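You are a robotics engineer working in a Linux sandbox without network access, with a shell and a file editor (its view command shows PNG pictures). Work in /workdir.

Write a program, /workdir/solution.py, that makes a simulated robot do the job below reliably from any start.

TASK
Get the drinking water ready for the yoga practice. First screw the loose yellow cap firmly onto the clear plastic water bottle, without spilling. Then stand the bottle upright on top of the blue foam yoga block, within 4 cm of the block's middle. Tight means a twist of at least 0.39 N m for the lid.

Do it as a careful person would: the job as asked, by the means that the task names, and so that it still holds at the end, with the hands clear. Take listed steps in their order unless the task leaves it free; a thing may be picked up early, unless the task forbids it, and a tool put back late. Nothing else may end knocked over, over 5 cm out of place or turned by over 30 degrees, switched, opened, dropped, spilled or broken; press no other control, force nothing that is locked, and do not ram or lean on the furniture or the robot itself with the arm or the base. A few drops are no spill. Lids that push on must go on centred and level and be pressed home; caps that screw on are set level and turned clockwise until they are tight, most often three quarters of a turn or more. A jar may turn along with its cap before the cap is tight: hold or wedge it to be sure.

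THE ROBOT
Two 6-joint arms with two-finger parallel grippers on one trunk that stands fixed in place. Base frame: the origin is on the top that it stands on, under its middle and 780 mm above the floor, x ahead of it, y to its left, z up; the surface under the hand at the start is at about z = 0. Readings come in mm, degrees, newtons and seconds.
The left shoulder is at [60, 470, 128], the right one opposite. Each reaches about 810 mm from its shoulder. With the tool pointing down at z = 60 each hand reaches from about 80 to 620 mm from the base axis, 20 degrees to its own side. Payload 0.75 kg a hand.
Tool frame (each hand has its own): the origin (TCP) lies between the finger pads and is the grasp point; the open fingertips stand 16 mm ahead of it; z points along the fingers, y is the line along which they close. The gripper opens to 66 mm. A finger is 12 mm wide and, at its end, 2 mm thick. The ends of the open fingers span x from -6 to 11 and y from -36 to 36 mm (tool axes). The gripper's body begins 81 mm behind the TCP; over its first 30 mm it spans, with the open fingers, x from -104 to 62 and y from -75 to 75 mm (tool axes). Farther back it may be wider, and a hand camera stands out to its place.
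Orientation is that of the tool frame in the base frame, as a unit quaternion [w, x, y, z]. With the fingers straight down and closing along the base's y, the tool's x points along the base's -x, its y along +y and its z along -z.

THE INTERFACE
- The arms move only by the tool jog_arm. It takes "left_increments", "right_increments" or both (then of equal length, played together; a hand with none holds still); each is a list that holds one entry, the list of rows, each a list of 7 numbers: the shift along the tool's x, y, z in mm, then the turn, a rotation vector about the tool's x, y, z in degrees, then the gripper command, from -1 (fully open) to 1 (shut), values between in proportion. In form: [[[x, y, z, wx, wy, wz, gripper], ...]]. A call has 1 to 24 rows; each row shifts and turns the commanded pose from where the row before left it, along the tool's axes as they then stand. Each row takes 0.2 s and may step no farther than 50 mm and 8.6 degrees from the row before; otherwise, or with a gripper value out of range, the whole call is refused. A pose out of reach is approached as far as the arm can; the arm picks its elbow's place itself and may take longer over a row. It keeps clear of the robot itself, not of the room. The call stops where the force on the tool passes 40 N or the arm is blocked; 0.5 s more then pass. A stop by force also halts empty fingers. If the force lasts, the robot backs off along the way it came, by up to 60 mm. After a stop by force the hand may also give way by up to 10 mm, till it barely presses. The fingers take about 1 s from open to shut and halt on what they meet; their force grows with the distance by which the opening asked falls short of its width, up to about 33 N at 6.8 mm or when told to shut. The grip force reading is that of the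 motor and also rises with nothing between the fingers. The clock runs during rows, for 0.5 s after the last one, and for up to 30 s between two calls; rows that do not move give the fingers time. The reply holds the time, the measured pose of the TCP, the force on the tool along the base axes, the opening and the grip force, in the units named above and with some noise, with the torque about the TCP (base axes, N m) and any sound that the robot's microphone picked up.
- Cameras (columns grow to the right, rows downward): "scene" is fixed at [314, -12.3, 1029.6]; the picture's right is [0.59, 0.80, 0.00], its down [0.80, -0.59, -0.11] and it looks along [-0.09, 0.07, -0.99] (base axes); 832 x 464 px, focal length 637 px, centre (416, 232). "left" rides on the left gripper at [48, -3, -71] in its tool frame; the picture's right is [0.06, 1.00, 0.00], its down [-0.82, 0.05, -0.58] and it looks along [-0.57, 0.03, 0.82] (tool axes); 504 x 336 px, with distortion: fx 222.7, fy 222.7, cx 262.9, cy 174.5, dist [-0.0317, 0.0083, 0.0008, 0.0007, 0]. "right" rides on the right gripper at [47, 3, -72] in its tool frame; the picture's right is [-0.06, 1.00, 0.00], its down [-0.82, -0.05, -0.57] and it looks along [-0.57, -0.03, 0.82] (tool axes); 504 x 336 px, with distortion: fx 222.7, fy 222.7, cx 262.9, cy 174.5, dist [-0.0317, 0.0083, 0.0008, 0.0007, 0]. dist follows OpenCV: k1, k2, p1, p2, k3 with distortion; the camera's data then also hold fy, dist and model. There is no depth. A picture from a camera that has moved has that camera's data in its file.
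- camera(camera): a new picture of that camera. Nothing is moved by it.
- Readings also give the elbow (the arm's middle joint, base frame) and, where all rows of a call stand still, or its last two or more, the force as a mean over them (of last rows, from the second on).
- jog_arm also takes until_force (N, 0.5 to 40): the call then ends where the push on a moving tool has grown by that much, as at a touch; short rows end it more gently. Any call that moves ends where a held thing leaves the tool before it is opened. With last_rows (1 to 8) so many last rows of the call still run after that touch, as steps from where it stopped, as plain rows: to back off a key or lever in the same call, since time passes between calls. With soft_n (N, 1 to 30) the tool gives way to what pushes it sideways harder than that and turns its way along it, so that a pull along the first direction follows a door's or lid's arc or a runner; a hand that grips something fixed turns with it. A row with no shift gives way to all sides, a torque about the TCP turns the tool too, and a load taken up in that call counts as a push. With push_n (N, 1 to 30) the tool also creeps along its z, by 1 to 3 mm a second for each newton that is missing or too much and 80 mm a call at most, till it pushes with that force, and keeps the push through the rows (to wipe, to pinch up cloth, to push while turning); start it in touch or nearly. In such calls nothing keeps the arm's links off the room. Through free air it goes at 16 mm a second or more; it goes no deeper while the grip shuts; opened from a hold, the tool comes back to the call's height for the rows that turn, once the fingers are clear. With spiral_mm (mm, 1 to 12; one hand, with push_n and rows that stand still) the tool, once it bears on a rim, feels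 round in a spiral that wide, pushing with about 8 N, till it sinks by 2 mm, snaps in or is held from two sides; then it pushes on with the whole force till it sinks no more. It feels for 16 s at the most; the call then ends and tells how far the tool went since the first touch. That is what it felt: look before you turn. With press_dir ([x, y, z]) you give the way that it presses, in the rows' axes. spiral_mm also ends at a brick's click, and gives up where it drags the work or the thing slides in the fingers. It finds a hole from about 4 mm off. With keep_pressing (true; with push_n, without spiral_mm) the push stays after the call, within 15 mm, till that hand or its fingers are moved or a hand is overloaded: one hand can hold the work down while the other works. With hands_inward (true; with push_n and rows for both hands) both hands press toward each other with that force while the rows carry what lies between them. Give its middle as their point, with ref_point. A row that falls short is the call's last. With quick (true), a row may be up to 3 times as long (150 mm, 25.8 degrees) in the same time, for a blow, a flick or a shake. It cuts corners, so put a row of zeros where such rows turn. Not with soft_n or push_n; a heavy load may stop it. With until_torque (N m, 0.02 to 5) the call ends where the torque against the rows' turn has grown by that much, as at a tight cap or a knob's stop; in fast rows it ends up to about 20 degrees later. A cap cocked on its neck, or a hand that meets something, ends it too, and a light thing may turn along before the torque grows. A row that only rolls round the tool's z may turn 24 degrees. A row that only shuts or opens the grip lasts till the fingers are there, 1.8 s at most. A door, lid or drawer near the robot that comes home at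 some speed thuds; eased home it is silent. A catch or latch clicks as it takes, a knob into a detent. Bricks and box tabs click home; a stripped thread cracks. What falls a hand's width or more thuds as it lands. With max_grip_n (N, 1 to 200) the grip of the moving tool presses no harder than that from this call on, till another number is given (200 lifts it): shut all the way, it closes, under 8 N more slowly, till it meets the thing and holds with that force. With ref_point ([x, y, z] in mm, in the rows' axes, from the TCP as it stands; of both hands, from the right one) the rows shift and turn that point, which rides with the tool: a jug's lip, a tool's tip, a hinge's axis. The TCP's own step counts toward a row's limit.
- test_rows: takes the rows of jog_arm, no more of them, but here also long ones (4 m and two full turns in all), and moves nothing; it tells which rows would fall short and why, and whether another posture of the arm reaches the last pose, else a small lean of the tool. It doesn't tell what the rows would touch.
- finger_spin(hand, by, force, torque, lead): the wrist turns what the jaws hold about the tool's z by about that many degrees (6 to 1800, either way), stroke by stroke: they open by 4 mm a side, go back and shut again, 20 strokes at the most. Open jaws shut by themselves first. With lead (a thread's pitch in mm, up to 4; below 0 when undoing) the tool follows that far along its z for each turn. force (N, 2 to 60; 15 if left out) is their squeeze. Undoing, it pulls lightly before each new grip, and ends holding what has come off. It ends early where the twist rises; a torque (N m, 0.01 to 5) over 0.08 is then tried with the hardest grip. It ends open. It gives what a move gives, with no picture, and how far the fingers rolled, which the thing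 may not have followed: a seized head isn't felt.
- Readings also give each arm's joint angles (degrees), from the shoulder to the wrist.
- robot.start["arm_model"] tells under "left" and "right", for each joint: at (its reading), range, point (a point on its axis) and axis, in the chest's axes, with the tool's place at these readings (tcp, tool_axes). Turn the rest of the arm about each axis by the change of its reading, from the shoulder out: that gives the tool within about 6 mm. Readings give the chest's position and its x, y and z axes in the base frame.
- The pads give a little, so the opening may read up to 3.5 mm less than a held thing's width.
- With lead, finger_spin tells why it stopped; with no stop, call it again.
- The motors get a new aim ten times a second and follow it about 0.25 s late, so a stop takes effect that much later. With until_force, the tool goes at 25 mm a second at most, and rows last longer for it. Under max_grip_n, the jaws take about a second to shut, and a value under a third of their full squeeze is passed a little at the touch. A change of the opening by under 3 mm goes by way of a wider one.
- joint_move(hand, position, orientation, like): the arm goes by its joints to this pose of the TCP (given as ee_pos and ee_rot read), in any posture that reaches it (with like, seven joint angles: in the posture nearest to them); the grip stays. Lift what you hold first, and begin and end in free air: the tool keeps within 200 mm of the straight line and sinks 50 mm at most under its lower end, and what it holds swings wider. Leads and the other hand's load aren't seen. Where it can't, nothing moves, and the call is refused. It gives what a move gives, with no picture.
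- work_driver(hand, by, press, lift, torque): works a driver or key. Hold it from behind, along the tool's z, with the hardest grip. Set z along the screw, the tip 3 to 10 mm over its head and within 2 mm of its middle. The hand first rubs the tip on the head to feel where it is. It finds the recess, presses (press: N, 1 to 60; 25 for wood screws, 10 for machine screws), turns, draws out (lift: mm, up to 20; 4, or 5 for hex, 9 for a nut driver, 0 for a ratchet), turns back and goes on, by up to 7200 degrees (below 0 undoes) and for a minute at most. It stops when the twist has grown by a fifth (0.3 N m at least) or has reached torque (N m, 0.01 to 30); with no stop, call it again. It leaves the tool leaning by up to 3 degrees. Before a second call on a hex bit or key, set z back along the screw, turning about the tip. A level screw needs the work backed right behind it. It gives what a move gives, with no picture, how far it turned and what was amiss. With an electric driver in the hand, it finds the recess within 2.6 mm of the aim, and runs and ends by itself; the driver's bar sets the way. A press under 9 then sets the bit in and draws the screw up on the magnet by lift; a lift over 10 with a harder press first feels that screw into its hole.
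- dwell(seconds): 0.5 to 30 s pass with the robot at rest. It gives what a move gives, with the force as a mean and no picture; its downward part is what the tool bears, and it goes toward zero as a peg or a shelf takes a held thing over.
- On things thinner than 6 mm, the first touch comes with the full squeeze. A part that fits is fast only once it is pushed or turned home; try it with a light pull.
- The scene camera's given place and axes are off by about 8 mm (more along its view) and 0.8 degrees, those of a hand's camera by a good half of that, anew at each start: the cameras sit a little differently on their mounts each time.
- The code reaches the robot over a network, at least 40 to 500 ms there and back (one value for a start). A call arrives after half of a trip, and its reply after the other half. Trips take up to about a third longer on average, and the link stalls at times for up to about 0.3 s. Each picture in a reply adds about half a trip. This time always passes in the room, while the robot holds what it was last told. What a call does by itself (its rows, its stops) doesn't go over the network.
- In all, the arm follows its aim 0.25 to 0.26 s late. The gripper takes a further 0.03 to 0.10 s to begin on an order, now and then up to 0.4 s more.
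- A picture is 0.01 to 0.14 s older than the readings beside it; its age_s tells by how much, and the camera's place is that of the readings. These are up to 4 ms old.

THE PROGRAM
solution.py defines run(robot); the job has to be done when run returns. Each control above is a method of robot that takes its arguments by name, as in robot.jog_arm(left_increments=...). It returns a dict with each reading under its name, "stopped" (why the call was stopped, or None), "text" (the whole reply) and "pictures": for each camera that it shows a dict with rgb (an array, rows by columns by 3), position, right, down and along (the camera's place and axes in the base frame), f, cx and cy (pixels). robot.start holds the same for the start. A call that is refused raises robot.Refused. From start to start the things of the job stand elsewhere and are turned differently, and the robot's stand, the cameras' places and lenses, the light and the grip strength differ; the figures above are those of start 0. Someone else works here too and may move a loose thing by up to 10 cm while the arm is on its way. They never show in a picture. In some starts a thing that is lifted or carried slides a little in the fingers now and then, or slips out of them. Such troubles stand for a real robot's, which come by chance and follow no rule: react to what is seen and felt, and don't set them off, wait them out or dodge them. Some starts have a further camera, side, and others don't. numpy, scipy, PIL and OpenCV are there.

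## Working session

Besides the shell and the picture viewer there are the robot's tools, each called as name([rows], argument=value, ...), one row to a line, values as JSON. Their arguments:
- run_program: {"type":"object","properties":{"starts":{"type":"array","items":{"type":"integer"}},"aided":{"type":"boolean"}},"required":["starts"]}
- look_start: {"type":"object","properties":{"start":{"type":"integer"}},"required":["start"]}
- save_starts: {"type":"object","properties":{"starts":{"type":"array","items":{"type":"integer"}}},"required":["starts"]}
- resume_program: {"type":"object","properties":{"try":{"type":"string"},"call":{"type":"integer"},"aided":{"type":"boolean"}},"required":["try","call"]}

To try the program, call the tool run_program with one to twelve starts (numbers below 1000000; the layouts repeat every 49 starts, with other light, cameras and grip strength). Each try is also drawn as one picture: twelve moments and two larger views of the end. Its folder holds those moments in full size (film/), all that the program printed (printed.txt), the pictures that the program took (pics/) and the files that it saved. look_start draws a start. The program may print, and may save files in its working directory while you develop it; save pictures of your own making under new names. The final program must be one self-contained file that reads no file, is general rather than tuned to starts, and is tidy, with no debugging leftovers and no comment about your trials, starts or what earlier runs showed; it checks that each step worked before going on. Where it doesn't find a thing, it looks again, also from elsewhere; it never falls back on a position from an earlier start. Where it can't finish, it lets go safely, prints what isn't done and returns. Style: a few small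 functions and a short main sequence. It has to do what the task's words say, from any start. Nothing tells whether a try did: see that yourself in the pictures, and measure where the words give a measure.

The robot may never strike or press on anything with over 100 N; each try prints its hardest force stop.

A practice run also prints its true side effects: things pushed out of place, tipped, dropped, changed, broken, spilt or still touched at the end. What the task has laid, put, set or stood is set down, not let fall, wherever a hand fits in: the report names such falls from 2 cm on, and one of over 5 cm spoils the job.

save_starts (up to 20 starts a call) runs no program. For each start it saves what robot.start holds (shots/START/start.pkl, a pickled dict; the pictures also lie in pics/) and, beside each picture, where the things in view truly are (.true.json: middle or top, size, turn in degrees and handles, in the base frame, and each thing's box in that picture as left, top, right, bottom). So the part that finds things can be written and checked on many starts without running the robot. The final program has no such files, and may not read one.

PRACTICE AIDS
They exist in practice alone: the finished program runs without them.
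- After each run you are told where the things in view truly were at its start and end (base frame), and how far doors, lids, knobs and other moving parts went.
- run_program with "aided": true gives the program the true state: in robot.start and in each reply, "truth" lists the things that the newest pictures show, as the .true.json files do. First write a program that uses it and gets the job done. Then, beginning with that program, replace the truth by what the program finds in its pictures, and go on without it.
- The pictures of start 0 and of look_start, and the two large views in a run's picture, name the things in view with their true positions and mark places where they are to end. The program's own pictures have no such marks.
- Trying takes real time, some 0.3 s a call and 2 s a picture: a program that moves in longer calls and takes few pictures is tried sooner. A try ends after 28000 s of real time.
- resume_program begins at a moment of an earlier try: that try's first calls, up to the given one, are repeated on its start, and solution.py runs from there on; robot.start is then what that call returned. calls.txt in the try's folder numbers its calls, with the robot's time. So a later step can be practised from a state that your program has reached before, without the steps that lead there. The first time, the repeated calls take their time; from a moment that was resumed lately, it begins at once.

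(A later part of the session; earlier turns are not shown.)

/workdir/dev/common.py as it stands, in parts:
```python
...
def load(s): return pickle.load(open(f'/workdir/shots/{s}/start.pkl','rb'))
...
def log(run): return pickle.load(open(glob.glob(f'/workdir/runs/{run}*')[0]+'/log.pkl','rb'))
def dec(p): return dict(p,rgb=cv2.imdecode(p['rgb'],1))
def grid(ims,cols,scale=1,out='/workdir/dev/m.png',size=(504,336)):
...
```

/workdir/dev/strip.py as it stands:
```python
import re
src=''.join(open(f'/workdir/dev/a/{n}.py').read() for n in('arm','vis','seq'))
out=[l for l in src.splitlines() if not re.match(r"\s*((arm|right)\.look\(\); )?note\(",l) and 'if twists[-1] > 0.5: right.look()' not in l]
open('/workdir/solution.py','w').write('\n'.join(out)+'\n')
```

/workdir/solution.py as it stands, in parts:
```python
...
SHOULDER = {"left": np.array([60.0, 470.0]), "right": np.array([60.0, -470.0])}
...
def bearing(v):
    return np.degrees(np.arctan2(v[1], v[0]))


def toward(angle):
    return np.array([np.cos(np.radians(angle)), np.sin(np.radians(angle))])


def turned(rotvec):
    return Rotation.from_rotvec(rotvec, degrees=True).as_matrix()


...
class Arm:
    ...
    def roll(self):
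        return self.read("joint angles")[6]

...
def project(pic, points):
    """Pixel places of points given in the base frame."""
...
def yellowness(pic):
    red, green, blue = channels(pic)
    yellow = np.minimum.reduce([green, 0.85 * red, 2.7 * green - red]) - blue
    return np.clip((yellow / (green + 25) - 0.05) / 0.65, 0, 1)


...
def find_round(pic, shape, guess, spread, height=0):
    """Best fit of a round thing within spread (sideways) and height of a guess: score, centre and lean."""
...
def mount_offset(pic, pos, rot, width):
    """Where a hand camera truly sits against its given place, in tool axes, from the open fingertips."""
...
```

View /workdir/dev/m.png

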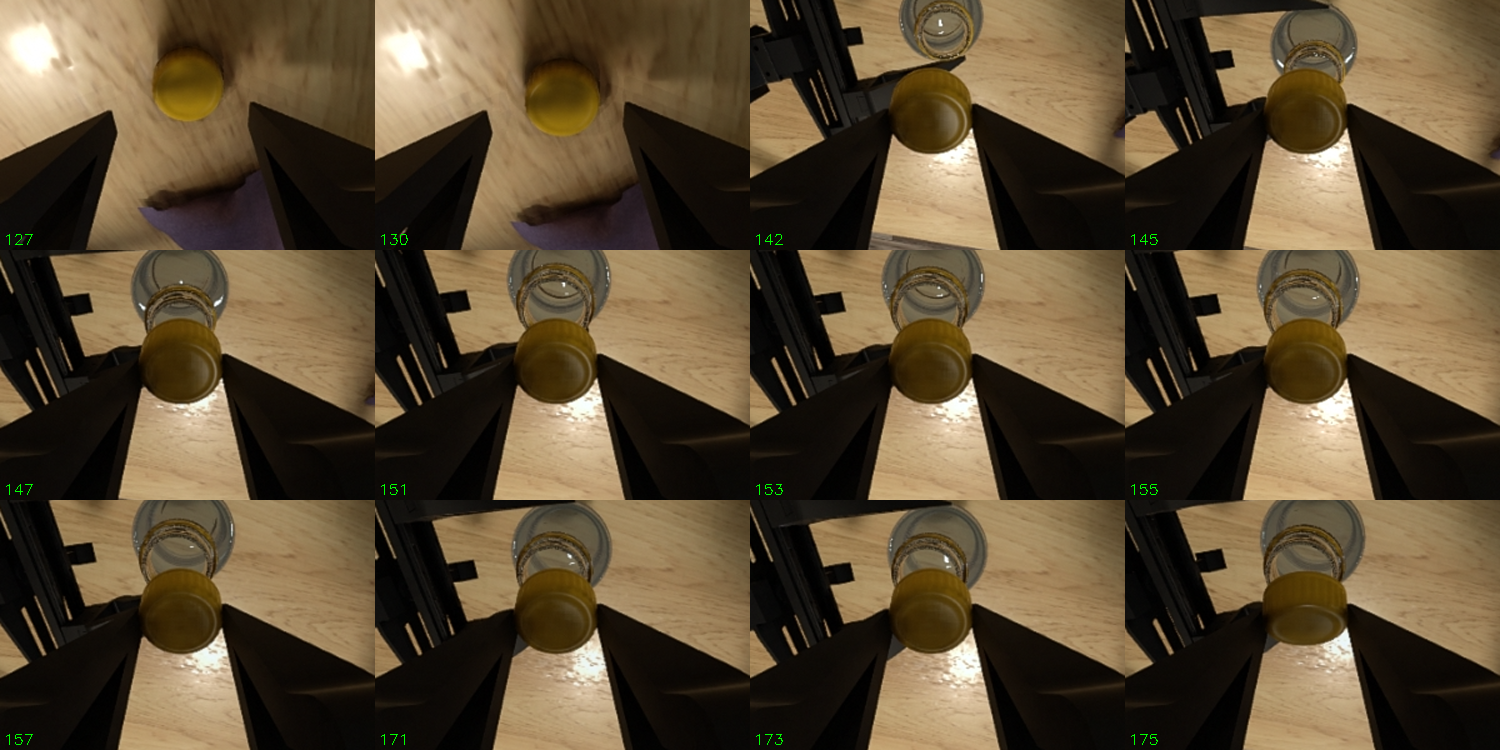

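```bash
cd /workdir/dev; export OMP_NUM_THREADS=1; python3 strip.py; cat > t35.py <<'E'
# collect held-cap pictures with corrected camera
import sys; sys.path.insert(0,'/workdir')
import solution as S
from common import *
out=[]
for path in sorted([r for i in sys.argv[1].split(',') for r in glob.glob(f'/workdir/runs/{i}_*')]):
    try: L=pickle.load(open(path+'/log.pkl','rb'))
    except Exception: continue
    if 'right' not in L[0]['pics']: continue
    r=L[0]['read']; R=Rot.from_quat(np.roll(r['right_ee_rot'],-1)).as_matrix()
    mount=S.mount_offset(dec(L[0]['pics']['right']),np.array(r['right_ee_pos']),R,r['right_width']); lean=np.zeros(3); k=0
    for e in L:
        for t,a in e.get('notes',[]):
            if t=='lean': lean=np.array(a[0]).copy(); k+=1
            if t not in('pair','seated') : continue
            r=e['read']; R=Rot.from_quat(np.roll(r['right_ee_rot'],-1)).as_matrix(); pos=np.array(r['right_ee_pos'])
            out.append(dict(run=path[14:],n=e['n'],tag=t,k=k,pic=e['pics']['right'],mount=mount,lean=lean,R=R,pos=pos,a=a,truth=e['truth']))
pickle.dump(out,open('held.pkl','wb')); print(len(out))
E
python3 t35.py 031,034,036,037,038,039,040,041,044; cat > held.py <<'E'
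import sys; sys.path.insert(0,'/workdir')
import solution as S
from common import *
D=pickle.load(open('held.pkl','rb'))
def P(d):
    p=dec(d['pic']); T=S.turned(S.turned([0,0,S.bearing(d['pos'][:2]-S.SHOULDER['right'])])@d['lean'])
    p['position']=d['pos']+T@(p['position']-d['pos']+d['R']@d['mount']); p.update({a:T@p[a] for a in('right','down','along')}); return p,T@d['R']
def draw(p,c,im,col=(255,0,0)):
    for z in(-5.5,5.5):
        for u,v in S.project(p,c+np.c_[15.5*S.toward(np.arange(0,360,15)).T,np.full(24,z)]): cv2.circle(im,(int(u*3+1),int(v*3+1)),1,col,-1)
E
python3 - <<'E'
from held import *
import itertools
rows=[]
for k,g in itertools.groupby([d for d in D if d['tag']=='pair'],lambda d:(d['run'],d['k'])):
    g=list(g); v=np.array([d['a'][1] for d in g]); rows.append((np.ptp(v[:,0]),np.ptp(v[:,1]),k,v.mean(0).round(1),g))
rows.sort(key=lambda r:-r[0]-r[1])
for r in rows[:10]: print('%.1f %.1f'%r[:2],*r[2:4])
print(np.percentile([r[:2] for r in rows],[50,90],axis=0))
ims=[]
for r in rows[:6]:
    d=r[4][1]; p,R=P(d); sc,c,_=S.find_round(p,S.HELD_CAP,d['pos']-9.5*S.UP,12)
    im=cv2.resize(p['rgb'],None,fx=3,fy=3); draw(p,c,im); y=cv2.resize(255*S.yellowness(p),None,fx=3,fy=3); s=np.s_[270:630,560:1000]
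    ims+=[(im[s],'%s %.2f'%(d['run'][9:],sc)),(y[s],'')]
grid(ims,4,size=(366,300))
E
```

```text
787
9.1 5.3 ('044_start229149', 2) [ 9.6 -1.4 11.4]
6.6 1.2 ('040_start229149', 2) [ 7.1 -2.4 10.7]
4.8 1.8 ('039_start726925', 2) [ 0.8 -1.7  9.6]
4.5 0.7 ('044_start913834', 2) [ 4.3  0.4 10.2]
2.6 1.6 ('037_start118805', 2) [ 4.4  1.  10.2]
3.2 1.0 ('034_start71', 2) [ 6.1 -0.3  9.8]
3.3 0.7 ('040_start866396', 2) [ 3.9 -2.   9.9]
2.9 1.0 ('036_start555887', 2) [ 3.3 -1.5  9.9]
2.8 1.0 ('036_start988330', 2) [ 1.9 -2.5  9.8]
2.7 1.1 ('039_start823402', 2) [ 0.7 -2.6  9.5]
[[0.80884137 0.56399396]
 [2.34806824 1.01632611]]
```

View /workdir/dev/m.png

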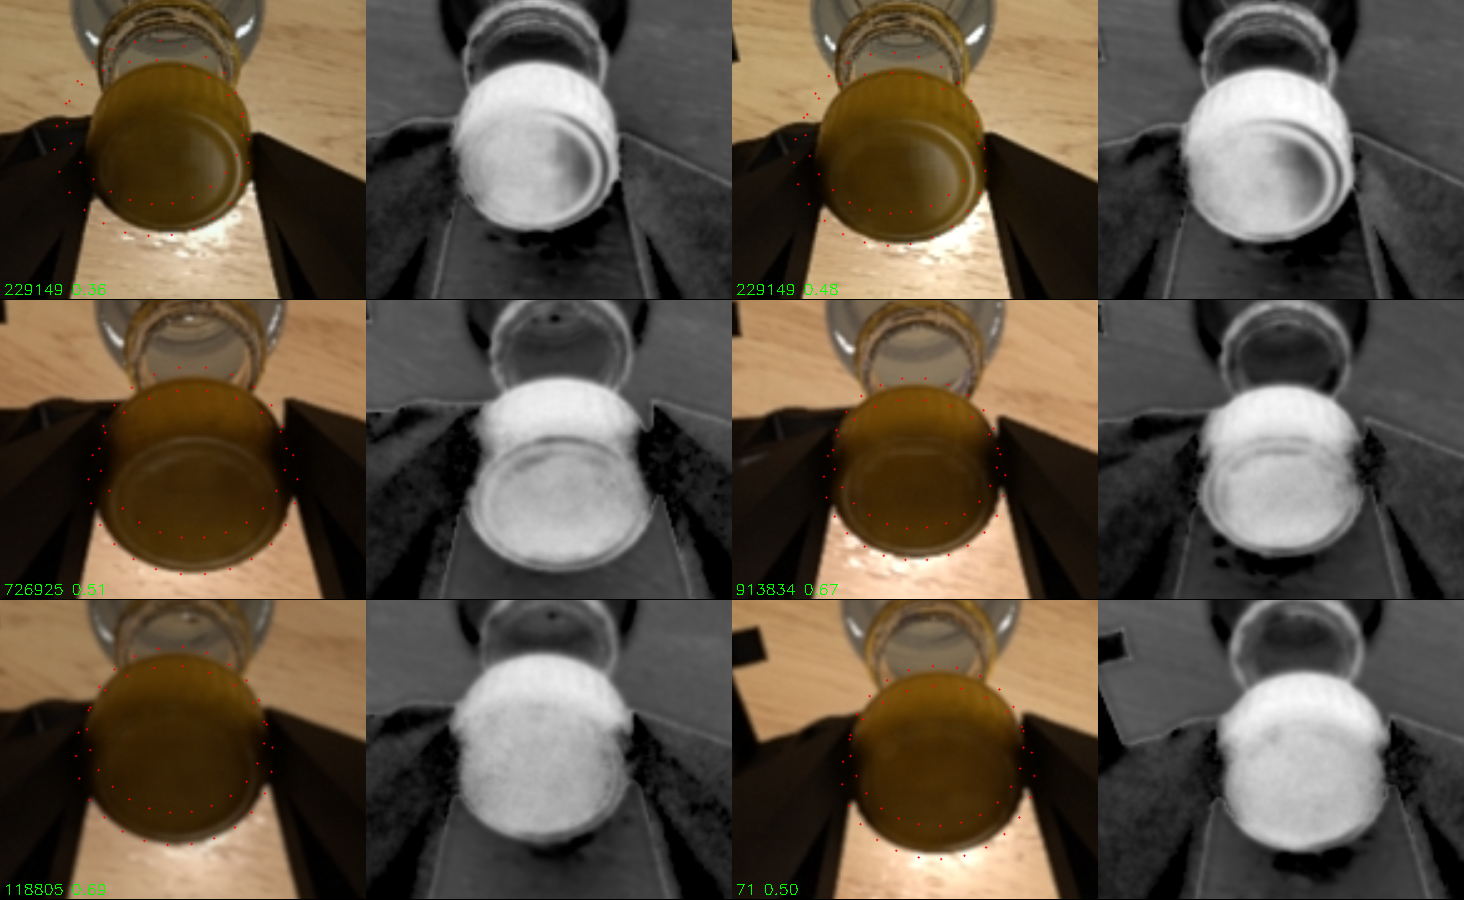

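```bash
cd /workdir/dev; export OMP_NUM_THREADS=1; cat > t36.py <<'E'
from held import *
import itertools,time
part=int(sys.argv[1]); out=[]
G=[(k,list(g)) for k,g in itertools.groupby(D,lambda d:(d['run'],d['k']))]
for k,g in G[part::2]:
    for d in g[:7]+[x for x in g[7:] if x['tag']=='seated']:
        p,R=P(d); guess=d['pos']-9.5*S.UP
        sa,a,_=S.find_round(p,S.HELD_CAP,guess,12)
        t=time.time(); sb,b,lean=S.find_round(p,S.HELD_CAP,guess,8,6); t=time.time()-t
        c=p['position']+(b-p['position'])*(guess[2]-p['position'][2])/(b[2]-p['position'][2])
        out.append(dict(k=k,n=d['n'],tag=d['tag'],sa=sa,sb=sb,a=(a-d['pos'])@R,b=(b-d['pos'])@R,c=(c-d['pos'])@R,lean=lean,t=t))
pickle.dump(out,open(f't36_{part}.pkl','wb'))
E
(python3 t36.py 0 & python3 t36.py 1; wait); cat > t37.py <<'E'
import pickle,numpy as np,itertools
np.set_printoptions(precision=2,suppress=True,linewidth=200)
O=pickle.load(open('t36_0.pkl','rb'))+pickle.load(open('t36_1.pkl','rb'))
print('time',np.mean([o['t'] for o in O]))
O=[o for o in O if o['tag']=='pair']
for s in('sa','sb'): print(s,np.percentile([o[s] for o in O],[0,5,50,95]))
G=[(k,list(g)) for k,g in itertools.groupby(O,lambda o:o['k'])]
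for m in 'abc':
    print(m,'ptp',np.percentile([np.ptp([o[m] for o in g],axis=0) for k,g in G],[50,90,100],axis=0).ravel(),'mean',np.percentile([np.mean([o[m] for o in g],axis=0) for k,g in G],[0,10,50,90,100],axis=0).T.ravel())
G.sort(key=lambda kg:-np.mean([o['b'][2] for o in kg[1]]))
for k,g in G[:8]+G[-3:]: print(k,*[np.mean([o[m] for o in g],axis=0) for m in('sa','sb','a','b','c')])
E
python3 t37.py
```

```text
time 0.6649565721879219
sa [0.36 0.6  0.84 0.92]
sb [0.78 0.85 0.93 0.99]
a ptp [0.79 0.56 0.16 2.35 1.01 0.35 6.73 5.13 0.83] mean [ 0.24  1.84  3.21  4.68  9.33 -2.64 -2.02 -0.39  1.59  2.3   9.56  9.72  9.84  9.99 10.47]
b ptp [1.74 0.72 2.48 2.54 1.13 3.88 6.79 2.4  6.46] mean [-3.18  0.17  1.92  3.51  4.89 -2.66 -1.95 -0.36  1.53  2.18  9.43 10.71 12.28 13.8  21.2 ]
c ptp [0.8  0.66 0.15 1.3  1.07 0.27 3.67 2.28 0.58] mean [-0.43  1.83  3.06  4.61  9.29 -2.54 -1.85 -0.26  1.67  2.26  9.51  9.71  9.84  9.99 10.46]
('044_start229149', 2) 0.40387503589902607 0.9906620042664664 [ 9.33 -1.55 10.47] [ 3.49 -0.74 21.2 ] [ 9.29  0.05 10.46]
('040_start229149', 2) 0.5211444965430668 0.9830875396728516 [ 7.88 -1.21 10.28] [ 3.6  -0.57 17.26] [ 7.55 -0.04 10.23]
('036_start376051', 2) 0.6512501324926104 0.9614748954772949 [ 6.47 -2.29 10.24] [ 3.83 -1.93 15.42] [ 6.46 -1.67 10.23]
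('034_start71', 2) 0.639373915536063 0.9160873379026141 [ 5.44 -0.6  10.16] [ 2.35 -0.68 15.12] [ 5.23 -0.65 10.12]
('038_start909696', 2) 0.7004749774932861 0.9156984346253532 [ 3.16 -1.96  9.9 ] [ 0.62 -1.8  14.4 ] [ 3.05 -1.53  9.89]
('034_start66', 2) 0.7837486181940351 0.9914901086262294 [2.19 0.7  9.77] [-0.25  1.22 14.23] [2.27 1.42 9.77]
('039_start726925', 2) 0.617976358958653 0.8110010283333915 [ 1.4  -0.81  9.68] [-1.84 -1.24 14.17] [ 0.99 -1.1   9.64]
('039_start727798', 2) 0.6664316143308368 0.8986431615693229 [ 1.04 -1.71  9.64] [-1.11 -1.63 14.12] [ 1.21 -1.35  9.65]
('038_start601920', 2) 0.8317798205784389 0.8642859373773847 [3.88 1.44 9.85] [ 3.69  1.21 10.16] [3.86 1.23 9.85]
('037_start267953', 2) 0.8945953164781842 0.9139924049377441 [ 2.94 -0.39  9.84] [ 2.88 -0.59  9.86] [ 2.89 -0.59  9.84]
('040_start254322', 2) 0.8727545042832693 0.8900109827518463 [ 0.62 -1.36  9.63] [ 0.69 -1.31  9.43] [ 0.58 -1.32  9.62]
```

```bash
cd /workdir/dev; export OMP_NUM_THREADS=1; cat > t38.py <<'E'
import pickle,numpy as np,itertools,glob
np.set_printoptions(precision=2,suppress=True,linewidth=200)
O=pickle.load(open('t36_0.pkl','rb'))+pickle.load(open('t36_1.pkl','rb'))
G=[(k,list(g)) for k,g in itertools.groupby(O,lambda o:o['k'])]
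print('first two looks depth',np.sort([o['b'][2] for k,g in G for o in g[:2]])[::-1][:24])
Sd=sorted([o for o in O if o['tag']=='seated'],key=lambda o:o['sb'])
print('seated',[(o['k'][0][9:],round(o['sb'],2),o['b'].round(1)) for o in Sd[:5]])
rows=[]
for path in sorted([r for i in '031,034,036,037,038,039,040,041,044'.split(',') for r in glob.glob(f'/workdir/runs/{i}_*')]):
    L=pickle.load(open(path+'/log.pkl','rb')); N=[(t,a,e) for e in L for t,a in e.get('notes',[]) if t in('slide','seated','turn')]
    sl=[]
    for i,(t,a,e) in enumerate(N):
        if t=='slide': sl.append(a)
        if t=='seated':
            nxt=N[i+1][1][1][2]-a[0][2] if i+1<len(N) and N[i+1][0]=='turn' else np.nan
            rows.append([int(path.split('start')[1]),len(sl),*sl[0][1],*sl[-1][1],sl[-1][2],a[3],nxt]); sl=[]
A=np.array(rows); print('n first(ahead aside) last(ahead aside) drop seated turnsink'); print(np.nanpercentile(A[:,1:],[0,2,10,50,90,98,100],axis=0))
print(A[np.argsort(-A[:,4])[:5]]); print(A[np.argsort(-A[:,6])[:5]])
E
python3 t38.py
```

```text
first two looks depth [21.74 21.31 17.82 17.19 16.22 15.79 15.71 15.66 15.63 15.59 15.2  15.11 15.08 14.94 14.9  14.87 14.74 14.72 14.62 14.59 14.55 14.42 14.4  14.36]
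seated [('823402', np.float64(0.7), array([-1.5, -1.5, 11.1])), ('69', np.float64(0.74), array([ 2.1, -1.9,  9.9])), ('23', np.float64(0.78), array([ 4.1, -1.9,  9.7])), ('229149', np.float64(0.78), array([-1.6, -0.8, 32.8])), ('69', np.float64(0.8), array([ 4.6, -2.1, 10.6]))]
n first(ahead aside) last(ahead aside) drop seated turnsink
[[  3.     0.85  -2.28  -7.37  -2.78  -6.9   -6.8  -13.9 ]
 [  4.     1.85  -1.18  -6.8   -2.09  -6.5   -6.6   -4.5 ]
 [  4.     2.64  -0.56  -4.89  -1.21  -5.6   -6.2   -3.7 ]
 [  5.     4.24   0.25  -2.36  -0.39  -4.3   -5.8   -2.9 ]
 [  6.     5.48   1.51  -0.74   0.22  -3.6   -4.8   -2.4 ]
 [  7.     6.4    1.99  -0.09   0.56  -2.9   -4.4   -2.2 ]
 [ 12.    11.9    2.43   5.21   0.67   0.7   -4.    -2.1 ]]
[[229149.       12.       11.9       1.99      5.21     -0.        0.7      -4.4     -13.9 ]
 [  5671.        4.        3.93      0.13      0.01     -0.39     -4.2      -5.8      -2.9 ]
 [132953.        4.        3.42      0.54     -0.09      0.43     -4.3      -5.1      -2.6 ]
 [152602.        4.        4.3      -0.04     -0.23      0.01     -4.4      -5.3      -3.1 ]
 [950326.        6.        6.4       0.13     -0.35      0.06     -6.1      -5.5      -2.4 ]]
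[[229149.       12.       11.9       1.99      5.21     -0.        0.7      -4.4     -13.9 ]
 [376051.        7.        3.94     -0.15     -6.8      -0.07     -2.5      -4.6      -2.3 ]
 [913834.        7.        4.29      1.51     -6.11     -1.02     -2.9      -4.1      -4.5 ]
 [261250.        6.        1.86     -0.31     -7.2      -0.82     -3.1      -5.2      -2.7 ]
 [376051.        6.        3.17     -1.11     -7.37     -0.94     -3.4      -5.8      -3.4 ]]
```

```bash
cd /workdir/dev; ls; wc -l a/*.py; cat a/seq.py
```

```text
a
a_old1
a_old2
a_old3
a_old4
a_old5
bottles.png
build.sh
build_exp.sh
cm.py
col.py
common.py
crop.py
dump.py
e1.py
e2.py
e3.py
e4.py
e5.py
e6.py
e7.py
err0.py
ev.py
final1.py
held.pkl
held.py
jd.py
last.sh
lib0.py
lib1.py
m.png
mont.py
ortho.py
res.py
sheet.py
sheet0.png
sheet1.png
sheet2.png
sheet3.png
show.py
strip.py
summ.py
t1.py
t10.py
t11.py
t12.py
t13.py
t14.py
t15.py
t16.py
t2.py
t20.py
t21.py
t22.py
t23.py
t24.py
t25.py
t26.py
t27.py
t28.pkl
t28.py
t29.py
t3.py
t30.py
t31.py
t31_034,031.pkl
t31_036,037.pkl
t32.py
t33.py
t34.py
t35.py
t36.py
t36_0.pkl
t36_1.pkl
t37.py
t38.py
t4.py
t5.py
t6.py
t7.py
t8.py
t9.py
tips.py
tips2.py
tr.py
vis0.py
   91 a/aided1.py
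   35 a/aided2.py
  167 a/arm.py
   41 a/exp.py
   12 a/fake.py
   39 a/hook.py
  471 a/seq.py
  156 a/vis.py
 1012 total


def swing_level(left):
    """Takes the left hand aside by its joints, as rows would flip the wrist on the way."""
    quat = np.roll(Rotation.from_matrix(tool(0, 0)).as_quat(), 1)
    left.readings.update(left.robot.joint_move(hand="left", position=left.out(0, 400, 380).tolist(),
                                               orientation=quat.tolist(), like=[0, -20, 0, 110, 0, 0, 0]))


def park(left):
    """Lifts the open left hand clear of the bottle and takes it aside."""
    heading, reach = left.heading(left.pos), left.reach(left.pos)
    for place in (left.out(heading, min(reach, 660), 380), left.out(0, 400, 380)):
        left.move(place, left.stance(place), within=15)


def lookout(right, heading=52):
    """Draws the right hand back to where it overlooks the table and hides little of it."""
    right.move(right.out(heading, 260, 380), tool(heading, 75), within=15, pace=45)


def fixed_views(robot):
    for name in ("scene", "side"):
        if name in robot.start["pictures"]:
            yield robot.camera(camera=name)["pictures"][name]


def views(right):
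    """Pictures from the fixed cameras, again and again with the right arm elsewhere, and last from that hand."""
    yield from fixed_views(right.robot)
    for heading in (10, 75):
        lookout(right, heading)
        yield from fixed_views(right.robot)
    for heading in (75, 52, 30, 10):
        lookout(right, heading)
        yield right.look()


def survey(right, name, find, least):
    """Rough place of a thing, from the first view in which it scores enough."""
    for pic in views(right):
        score, place = find(pic)
        note('survey', name, score, place)
        if score > least:
            return place[:2]
    raise Failed(f"the {name} was not found")


def face_neck(left, mark, neck, back, spread, within):
    """Lines the open left hand up with the neck, a given way before it, by a yellow mark on it: ring or cap."""
    above = (mark.z - NECK_Z) * UP
    for _ in range(4):
        axes = left.stance(neck)
        left.move(neck - back * axes[:, 2], axes, within=within / 2, pace=10 + back / 5)
        score, centre, lean = find_round(left.look(), mark, neck + above, spread, min(spread, 35))
        note('ring' if mark is RING else 'head', back, score, centre - above, 'lean', lean, 'rel', (centre - above - left.pos) @ axes)
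        if score < 0.6:
            raise Failed("the left hand does not see the bottle's neck")
        neck = centre - above
        if back > 0 and mark is RING:
            left.lean[0] -= lean / 3
        if length(((neck - left.pos) @ axes - [0, 0, back]) * [0.6, 1, 0.6]) < within:
            break
    return neck


def reach_neck(left, mark, neck, afar):
    """Brings the open left fingers round the neck."""
    approach = [(np.clip(left.reach(neck) - 370, 90, 150), 130, 20), (70, 110, 6)] if afar else []
    for back, spread, within in approach + [(35, 30, 4), (0, 15, 3)]:
        neck = face_neck(left, mark, neck, back, spread, within)
    return neck


def mark_height(arm, mark):
    """Height of the held bottle's yellow mark above the TCP; of like fits, the highest."""
    pic, heights = arm.look(), mark.z - NECK_Z + np.arange(-35, 20, 0.5)
    places = np.c_[arm.pos + np.outer(heights, UP), 0 * heights]
    scores = outline_fit(pic, yellowness(pic), mark._replace(arc=50), places)
    note('height', heights[scores > scores.max() - 0.2].max(), scores.max(), arm.pos, arm.read('width'), arm.read('contact_force')[2])
    return heights[scores > scores.max() - 0.2].max()


def grip_neck(arm):
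    if not 18 < arm.grip(0) < 34:
        raise Failed("the fingers missed the neck")


def carry(arm, mark, goal):
    """Takes the held bottle to a place in short stages, upward first. False where it slips on the way."""
    held, stage = mark_height(arm, mark), 4
    for _ in range(60):
        ahead = goal - arm.pos
        if length(ahead) < 5:
            return True
        stage = 4 if ahead[2] > 5 else min(20, stage + 3)
        ahead[:2] *= 0 if ahead[2] > 5 else min(1, stage / length(ahead[:2]))
        ahead[2] = np.clip(ahead[2], -10, 10)
        arm.shift(ahead, arm.turn_to(arm.stance(arm.pos + ahead)), pace=7)
        if not arm.holding or mark_height(arm, mark) < held - 8:
            return False
    return False


def set_down(arm):
    """Lowers a held bottle till it stands, and lets go, sinking to get clear of the neck's flange."""
    if arm.holding:
        arm.descend(np.r_[arm.pos[:2], NECK_Z - 50], arm.stance(arm.pos))
    if arm.opening == 0:
        arm.look(); note('down', arm.pos, arm.read('contact_force')[2])
        arm.released, arm.opening = arm.pos, OPEN
        arm.shift(-4 * UP if arm.read("width") < 34 else 0 * UP, pace=3)
    arm.grip(OPEN)


def way_to_spot(left, right, bottle, cap, block):
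    """Shortest way for the bottle to a spot with room round it that both hands reach well; zero for a small gain."""
    ways = lattice([280, 280], 5)
    spots, path = bottle + ways, bottle + np.linspace(0.2, 1, 5)[:, None, None] * ways
    reach = np.maximum(0, [right.reach(spots) - RIGHT_REACH, 3 * (left.reach(spots) - LEFT_REACH)]).sum(0)
    crowding = np.maximum(0, [150 - length(spots - cap), 190 - length(spots - CAP_REST), 175 - spots[:, 0],
                              75 - length(path - cap).min(0), 175 - length(path - block).min(0)]).sum(0)
    cost = length(ways) + 10 * reach + 20 * crowding
    return ways[np.where(ways.any(1), cost, cost - 250).argmin()]


def fetch_bottle(left, right, mark, bottle, cap, block):
    """Brings a bottle that is too far for the left hand nearer with the right, held from above."""
    top = np.r_[bottle, mark.z]
    axes = right.stance(top)
    for back, spread in ((130, 110), (70, 25), (40, 12)):
        right.move(top - back * axes[:, 2], axes, within=3)
        top = see(right, "bottle's top", mark, top, spread)
    right.descend(np.r_[top[:2], NECK_Z + 8], axes)
    try:
        grip_neck(right)
        carry(right, mark, right.pos + np.r_[way_to_spot(left, right, bottle, cap, block), 14])
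        set_down(right)
    finally:
        right.grip(OPEN)
    free_right(right)


def find_bottle(left, right, cap, block):
    """The open bottle's place, once it is within the left hand's reach."""
    for _ in range(4):
        bottle = survey(right, "bottle", on_table(BODY), 0.5)
        if left.reach(bottle) < LEFT_LIMIT:
            return bottle
        fetch_bottle(left, right, RING, bottle, cap, block)
    raise Failed("the bottle stays out of reach")


def bring_bottle(left, right, cap, block):
    """Carries the open bottle to a good spot, just clear of the table. Ends with open fingers round its neck."""
    neck = reach_neck(left, RING, np.r_[find_bottle(left, right, cap, block), NECK_Z], afar=True)
    for _ in range(6):
        bottle = survey(right, "bottle", on_table(BODY, neck[:2], 65), 0.4)
        way = way_to_spot(left, right, bottle, cap, block)
        note('spot', way)
        if not way.any():
            return neck, bottle
        grip_neck(left)
        carry(left, RING, left.pos + np.r_[way, 14])
        set_down(left)
        neck = reach_neck(left, RING, np.r_[left.released[:2], neck[2]], afar=False)
    raise Failed("the bottle keeps slipping")


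def steady(left, neck):
    """Holds the bottle down by its shoulder, clear of the right hand."""
    left.descend(neck - 40 * UP, left.stance(neck))
    if not 38 < left.grip(0) < 62:
        raise Failed("the left fingers missed the bottle")
    left.shift(-12 * UP)
    note('steady', left.pos, left.read('width'), left.read('contact_force'))


def see(right, name, shape, place, spread):
    """Close place of a thing, from the right hand's camera."""
    score, place, _ = find_round(right.look(), shape, place, spread)
    note(name, score, place, right.pos)
    if score < 0.3:
        raise Failed(f"the right hand does not see the {name}")
    return place


def down(right, place, roll):
    """Axes for the right hand pointing down at a place, with its last joint at roll."""
    return tool(right.heading(place) - roll, 90)


def touch_down(right):
    """Presses lightly downward till the hand sinks no more."""
    for _ in range(5):
        height = right.pos[2]
        right.jog([STILL] * 8, push_n=3)
        if right.pos[2] > height - 0.7:
            return


def check_cap(right):
    if not 28.4 < right.read("width") < 34:
        raise Failed("the cap is not well in the fingers")


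def sight_cap(right, bottle, cap, axes):
    """The cap's place, from two heights; its seeming shift between them also gives the hand's tilt."""
    right.move(cap + 165 * UP, axes, within=3)
    high = see(right, "cap", CAP, cap, 130)
    if length(high[:2] - bottle) < 90:
        raise Failed("the cap lies too near the bottle")
    if length(high - cap) > 25:
        right.move(high + 165 * UP, axes, within=3)
        high = see(right, "cap", CAP, high, 25)
    right.move(high + 55 * UP, axes, within=3)
    low = see(right, "cap", CAP, high, 18)
    slope = np.degrees((high - low) / 110) @ turned([0, 0, right.heading(low)])
    right.lean += [-slope[1], slope[0], 0]
    note('lean', right.lean)
    return low + (low - high) / 2


def pick_cap(right, bottle, cap):
    """Grips the cap from above, with the fingertips on the table, and lifts it."""
    cap = np.r_[cap, CAP.z]
    roll = np.clip((right.heading(cap) - bearing(cap[:2] - bottle) + 180) % 360 - 180, -140, 140)
    axes = down(right, cap, roll)
    right.move(cap + 270 * UP, down(right, cap, 0), within=15)
    right.roll_to(roll)
    cap = sight_cap(right, bottle, cap, axes)
    right.grip(50)
    for above in (44, 34):
        right.descend(cap - PAD_MIDDLE * axes[:, 0] + above * UP, axes)
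        cap = see(right, "cap", CAP, cap, 12)
    if abs((cap - right.pos) @ axes[:, 1]) > 5:
        raise Failed("the cap is not between the fingers")
    right.descend(cap - PAD_MIDDLE * axes[:, 0] + 18 * UP, axes)
    touch_down(right)
    note('touch', right.pos, right.read('contact_force'))
    right.grip(0)
    right.move(np.r_[cap[:2], 40], axes, within=8, pace=10)
    note('capgrip', right.pos, right.read('width'))
    check_cap(right)


def lay_cap_aside(right):
    """Lays the held cap on the table, out of the left hand's way, and works it off a finger that it clings to."""
    axes = down(right, CAP_REST, right.roll)
    for z in (right.pos[2], 40):
        right.move(np.r_[CAP_REST, z], axes, within=10, pace=15)
    right.descend(np.r_[CAP_REST, 19], axes)
    right.look(); note('laid', right.pos)
    for _ in range(5):
        right.grip(46)
        right.grip(OPEN)
        cap = find_round(right.look(), HELD_CAP, np.r_[right.pos[:2], CAP.z], 25)[1]
        note('free', (cap - right.pos) @ right.rot)
        if abs((cap - right.pos) @ right.rot[:, 1]) < 13:
            return


def cap_and_ring(right, ring):
    """Places of the held cap and of the ring under it; where the cap hides the ring, the ring's last place."""
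    pic = right.look()
    cap = find_round(pic, HELD_CAP, right.pos - 9.5 * UP, 12)[1]
    score, seen, _ = find_round(blot_out(pic, cap, 16.5, [-6]), RING_EDGE, ring, 10)
    note('pair', score, (cap - right.pos) @ right.rot, (cap - seen) @ right.rot)
    return cap, seen if score > 0.75 else ring


def hover_cap(right, bottle):
    """Brings the held cap, slanted, just over the neck and a little short of its middle. Gives the ring's place."""
    right.roll_to(-150)
    right.move(np.r_[right.pos[:2], 290], down(right, right.pos, -150), within=15)
    check_cap(right)
    flat = down(right, bottle, -150)
    axes, ring = flat @ turned([0, SLANT, 0]), np.r_[bottle, RING.z]
    right.move(ring - 25 * flat[:, 0] + 80 * UP, axes, within=4, pace=20)
    ring = see(right, "neck", RING, ring, 60)
    right.move(ring - 9 * flat[:, 0] + 65 * UP, axes, within=2, pace=10)
    for above in (55, 42):
        cap, ring = cap_and_ring(right, ring)
        right.descend(ring + (right.pos - cap) * [1, 1, 0] - 6 * flat[:, 0] + above * UP, axes)
    check_cap(right)
    return ring


def seat_cap(right, ring):
    """Slides the cap along the rim, steered by the camera, till its low edge hooks the neck; then levels it."""
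    touch_down(right)
    rim, first = right.pos[2], np.r_[ring[:2], right.pos[2] - 28]
    ring = first
    for _ in range(16):
        cap, ring = cap_and_ring(right, ring)
        ahead, aside, _ = (ring - cap) * [1, 1, 0] @ right.rot
        note('slide', SLANT, np.r_[ahead, aside], right.pos[2] - rim, right.read('contact_force'))
        if right.pos[2] < rim - 3.5 or ahead < -6 or length(ring - first) > 10:
            break
        right.jog([[0.7 if abs(aside) < 2 else 0, np.clip(aside / 4, -0.5, 0.5), 0, 0, 0, 0]] * 4, push_n=3)
    right.jog([[-0.5, 0, 0, 0, -SLANT / 6, 0]] * 6 + [STILL] * 4, push_n=3, ref_point=[0, 0, 12])
    right.look(); note('seated', right.pos, right.read('width'), SLANT, right.pos[2] - rim, right.read('contact_force'))
    if right.pos[2] > rim - 3.8:
        raise Failed("the cap does not go onto the neck")


def screw_cap(left, right):
    """Turns the cap till both wrists feel it tight, taking a new grip where the wrist runs out."""
    height, start, twists = right.pos[2], right.roll, [0]
    right.jog([[0, 0, 0, 0, 0, 7]] * 24, until_torque=0.25, push_n=5)
    while max(twists) < FIRM and sum(twist > 0.3 for twist in twists) < 9 and len(twists) < 50:
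        turn = right.roll - start
        if turn < 200 and (twists[-1] > 0.35 or right.pos[2] > height + 1 - min(turn, 170) / 100):
            right.roll_to(start - 15)
            raise Failed("the cap does not take the thread")
        if right.roll > 160:
            right.grip(46)
            right.roll_to(40)
            right.grip(0)
            start -= 120
        right.jog([[0, 0, 0, 0, 0, 3 if twists[-1] > 0.15 else 8]])
        twists.append((right.read("moment")[2] - left.read("moment")[2]) / 2)
        if twists[-1] > 0.5: right.look()
        note('turn', right.roll - start, right.pos, right.read('moment')[2], left.read('moment')[2], right.read('width'), left.read('width'))
    right.grip(50)
    if max(twists) < TIGHT:
        raise Failed("the cap does not get tight")
    print(f"The cap is screwed on with {max(twists):.2f} N m.")


def free_right(right):
    """Draws the right hand back; a cap that it still holds goes on the table, unless it is fast on the bottle."""
    fast = right.holding and right.pos[2] > NECK_Z and right.jog([[0, 0, -4, 0, 0, 0]] * 16)
    if right.holding and not fast:
        lay_cap_aside(right)
    right.grip(max(right.opening, 50))
    right.move(np.r_[right.pos[:2], 300], right.tilt @ right.rot, within=15, pace=15)
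    right.grip(OPEN)
    right.roll_to(0)
    lookout(right)


def free_left(left):
    set_down(left)
    park(left)


def close_bottle(left, right):
    """Clears the cap out of the way, brings the bottle between the hands, and screws the cap on."""
    cap, block = survey(right, "cap", on_table(CAP), 0.7), survey(right, "block", find_block, 0.45)
    if length(cap - CAP_REST) > 40:
        bottle = find_bottle(left, right, cap, block)
        if length(cap - bottle) < 120:
            _, bottle = bring_bottle(left, right, cap, block)
            park(left)
        pick_cap(right, bottle, cap)
        free_right(right)
    neck, bottle = bring_bottle(left, right, CAP_REST, block)
    steady(left, neck)
    pick_cap(right, bottle, CAP_REST)
    seat_cap(right, hover_cap(right, bottle))
    screw_cap(left, right)


def see_both(pics, near, bases):
    """The capped bottle's foot and the way from there to the block's middle, both from one picture, or None.

    bases are the heights that the foot may have: the first if it is over the block, else the last.
    """
    for pic in pics:
        for base in bases:
            score, cap, _ = find_round(pic, TOP, np.r_[near, TOP.z + base], 170)
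            share, block = find_block(blot_out(pic, cap, 37, [-TOP_Z, -30]))
            note('way', score, cap, share, block)
            if share > 0.2 and score > 0.55 and (base == bases[-1] or length(cap[:2] - block) < 95):
                return np.r_[cap[:2], base], block - cap[:2]


def see_standing(left, right):
    """What see_both gives for the bottle as it stands free: on the table or, if let go high enough, on the block."""
    bases = [BLOCK_Z, 0] if left.released[2] > NECK_Z + BLOCK_Z / 2 else [0]
    seen = see_both(views(right), left.released[:2], bases)
    if not seen:
        raise Failed("the bottle and the block were not seen together")
    return seen


def lift_onto_block(left, way, base):
    """Carries the held bottle low up to the block, then up and over its middle."""
    goal = left.pos + np.r_[way, BLOCK_Z + 20 - base]
    stops = [left.pos + np.r_[way * (1 - 190 / length(way)), 14]] if length(way) > 200 else [left.pos]
    for stop in stops + [np.r_[stops[0][:2], goal[2]]]:
        if not carry(left, HEAD, stop):
            raise Failed("the bottle slid in the fingers")
    for _ in range(6):
        if carry(left, HEAD, goal):
            seen = see_both(fixed_views(left.robot), left.pos[:2], [BLOCK_Z + 20])
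            note('over', left.pos, seen)
            if not seen or length(seen[1]) < 35:
                return
            goal[:2] = left.pos[:2] + seen[1]
        elif left.holding:
            goal[2] += 10
        else:
            raise Failed("the bottle slipped out of the fingers")


def place_bottle(left, bottle, way):
    """Sets the bottle down on the block, and again where it comes to stand off the middle."""
    neck = bottle + NECK_Z * UP
    for turn in range(3):
        reach_neck(left, HEAD, neck, afar=turn == 0)
        grip_neck(left)
        bottle, way = see_both(fixed_views(left.robot), left.pos[:2], [bottle[2]]) or (bottle, way)
        note('go', way)
        lift_onto_block(left, way, bottle[2])
        set_down(left)
        seen = see_both(fixed_views(left.robot), left.pos[:2], [BLOCK_Z])
        note('stood', seen)
        if not seen or length(seen[1]) < 22:
            break
        (bottle, way), neck = seen, left.released
    park(left)


def stand_on_block(left, right):
    """Stands the closed bottle on the block, and checks it there with the hands clear."""
    bottle, way = see_standing(left, right)
    if left.reach(bottle) > LEFT_LIMIT:
        fetch_bottle(left, right, TOP, bottle[:2], CAP_REST, bottle[:2] + way)
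        bottle, way = see_standing(left, right)
    if length(way) > 30:
        place_bottle(left, bottle, way)
        bottle, way = see_standing(left, right)
    note('end', way)
    if length(way) > 30:
        raise Failed("the bottle does not stand in the block's middle")
    print(f"The bottle stands {length(way):.0f} mm from the block's middle.")


def worked(step, *arms, tries=1):
    """Runs a step till it works, so many times at most."""
    for _ in range(tries):
        try:
            step(*arms)
            return True
        except (Failed, arms[0].robot.Refused) as error:
            print(f"{step.__name__}: {error}")
            note('FAILED', str(error))
    return False


def attempt(step, left, right):
    """Runs a step and frees both hands; where it fails, begins it anew."""
    for _ in range(TRIES):
        done = worked(step, left, right)
        worked(free_right, right, tries=3)
        worked(free_left, left, tries=3)
        if done:
            return True
    return False


def run(robot):
    readings = dict(robot.start)
    left, right = Arm(robot, "left", readings), Arm(robot, "right", readings)
    ready = worked(lookout, right, tries=3) and worked(swing_level, left, tries=3)
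    if not (ready and attempt(close_bottle, left, right)):
        print("Not done: the cap is not on tight, and the bottle is not on the block.")
    elif not attempt(stand_on_block, left, right):
        print("Not done: the closed bottle does not stand in the middle of the block.")
```

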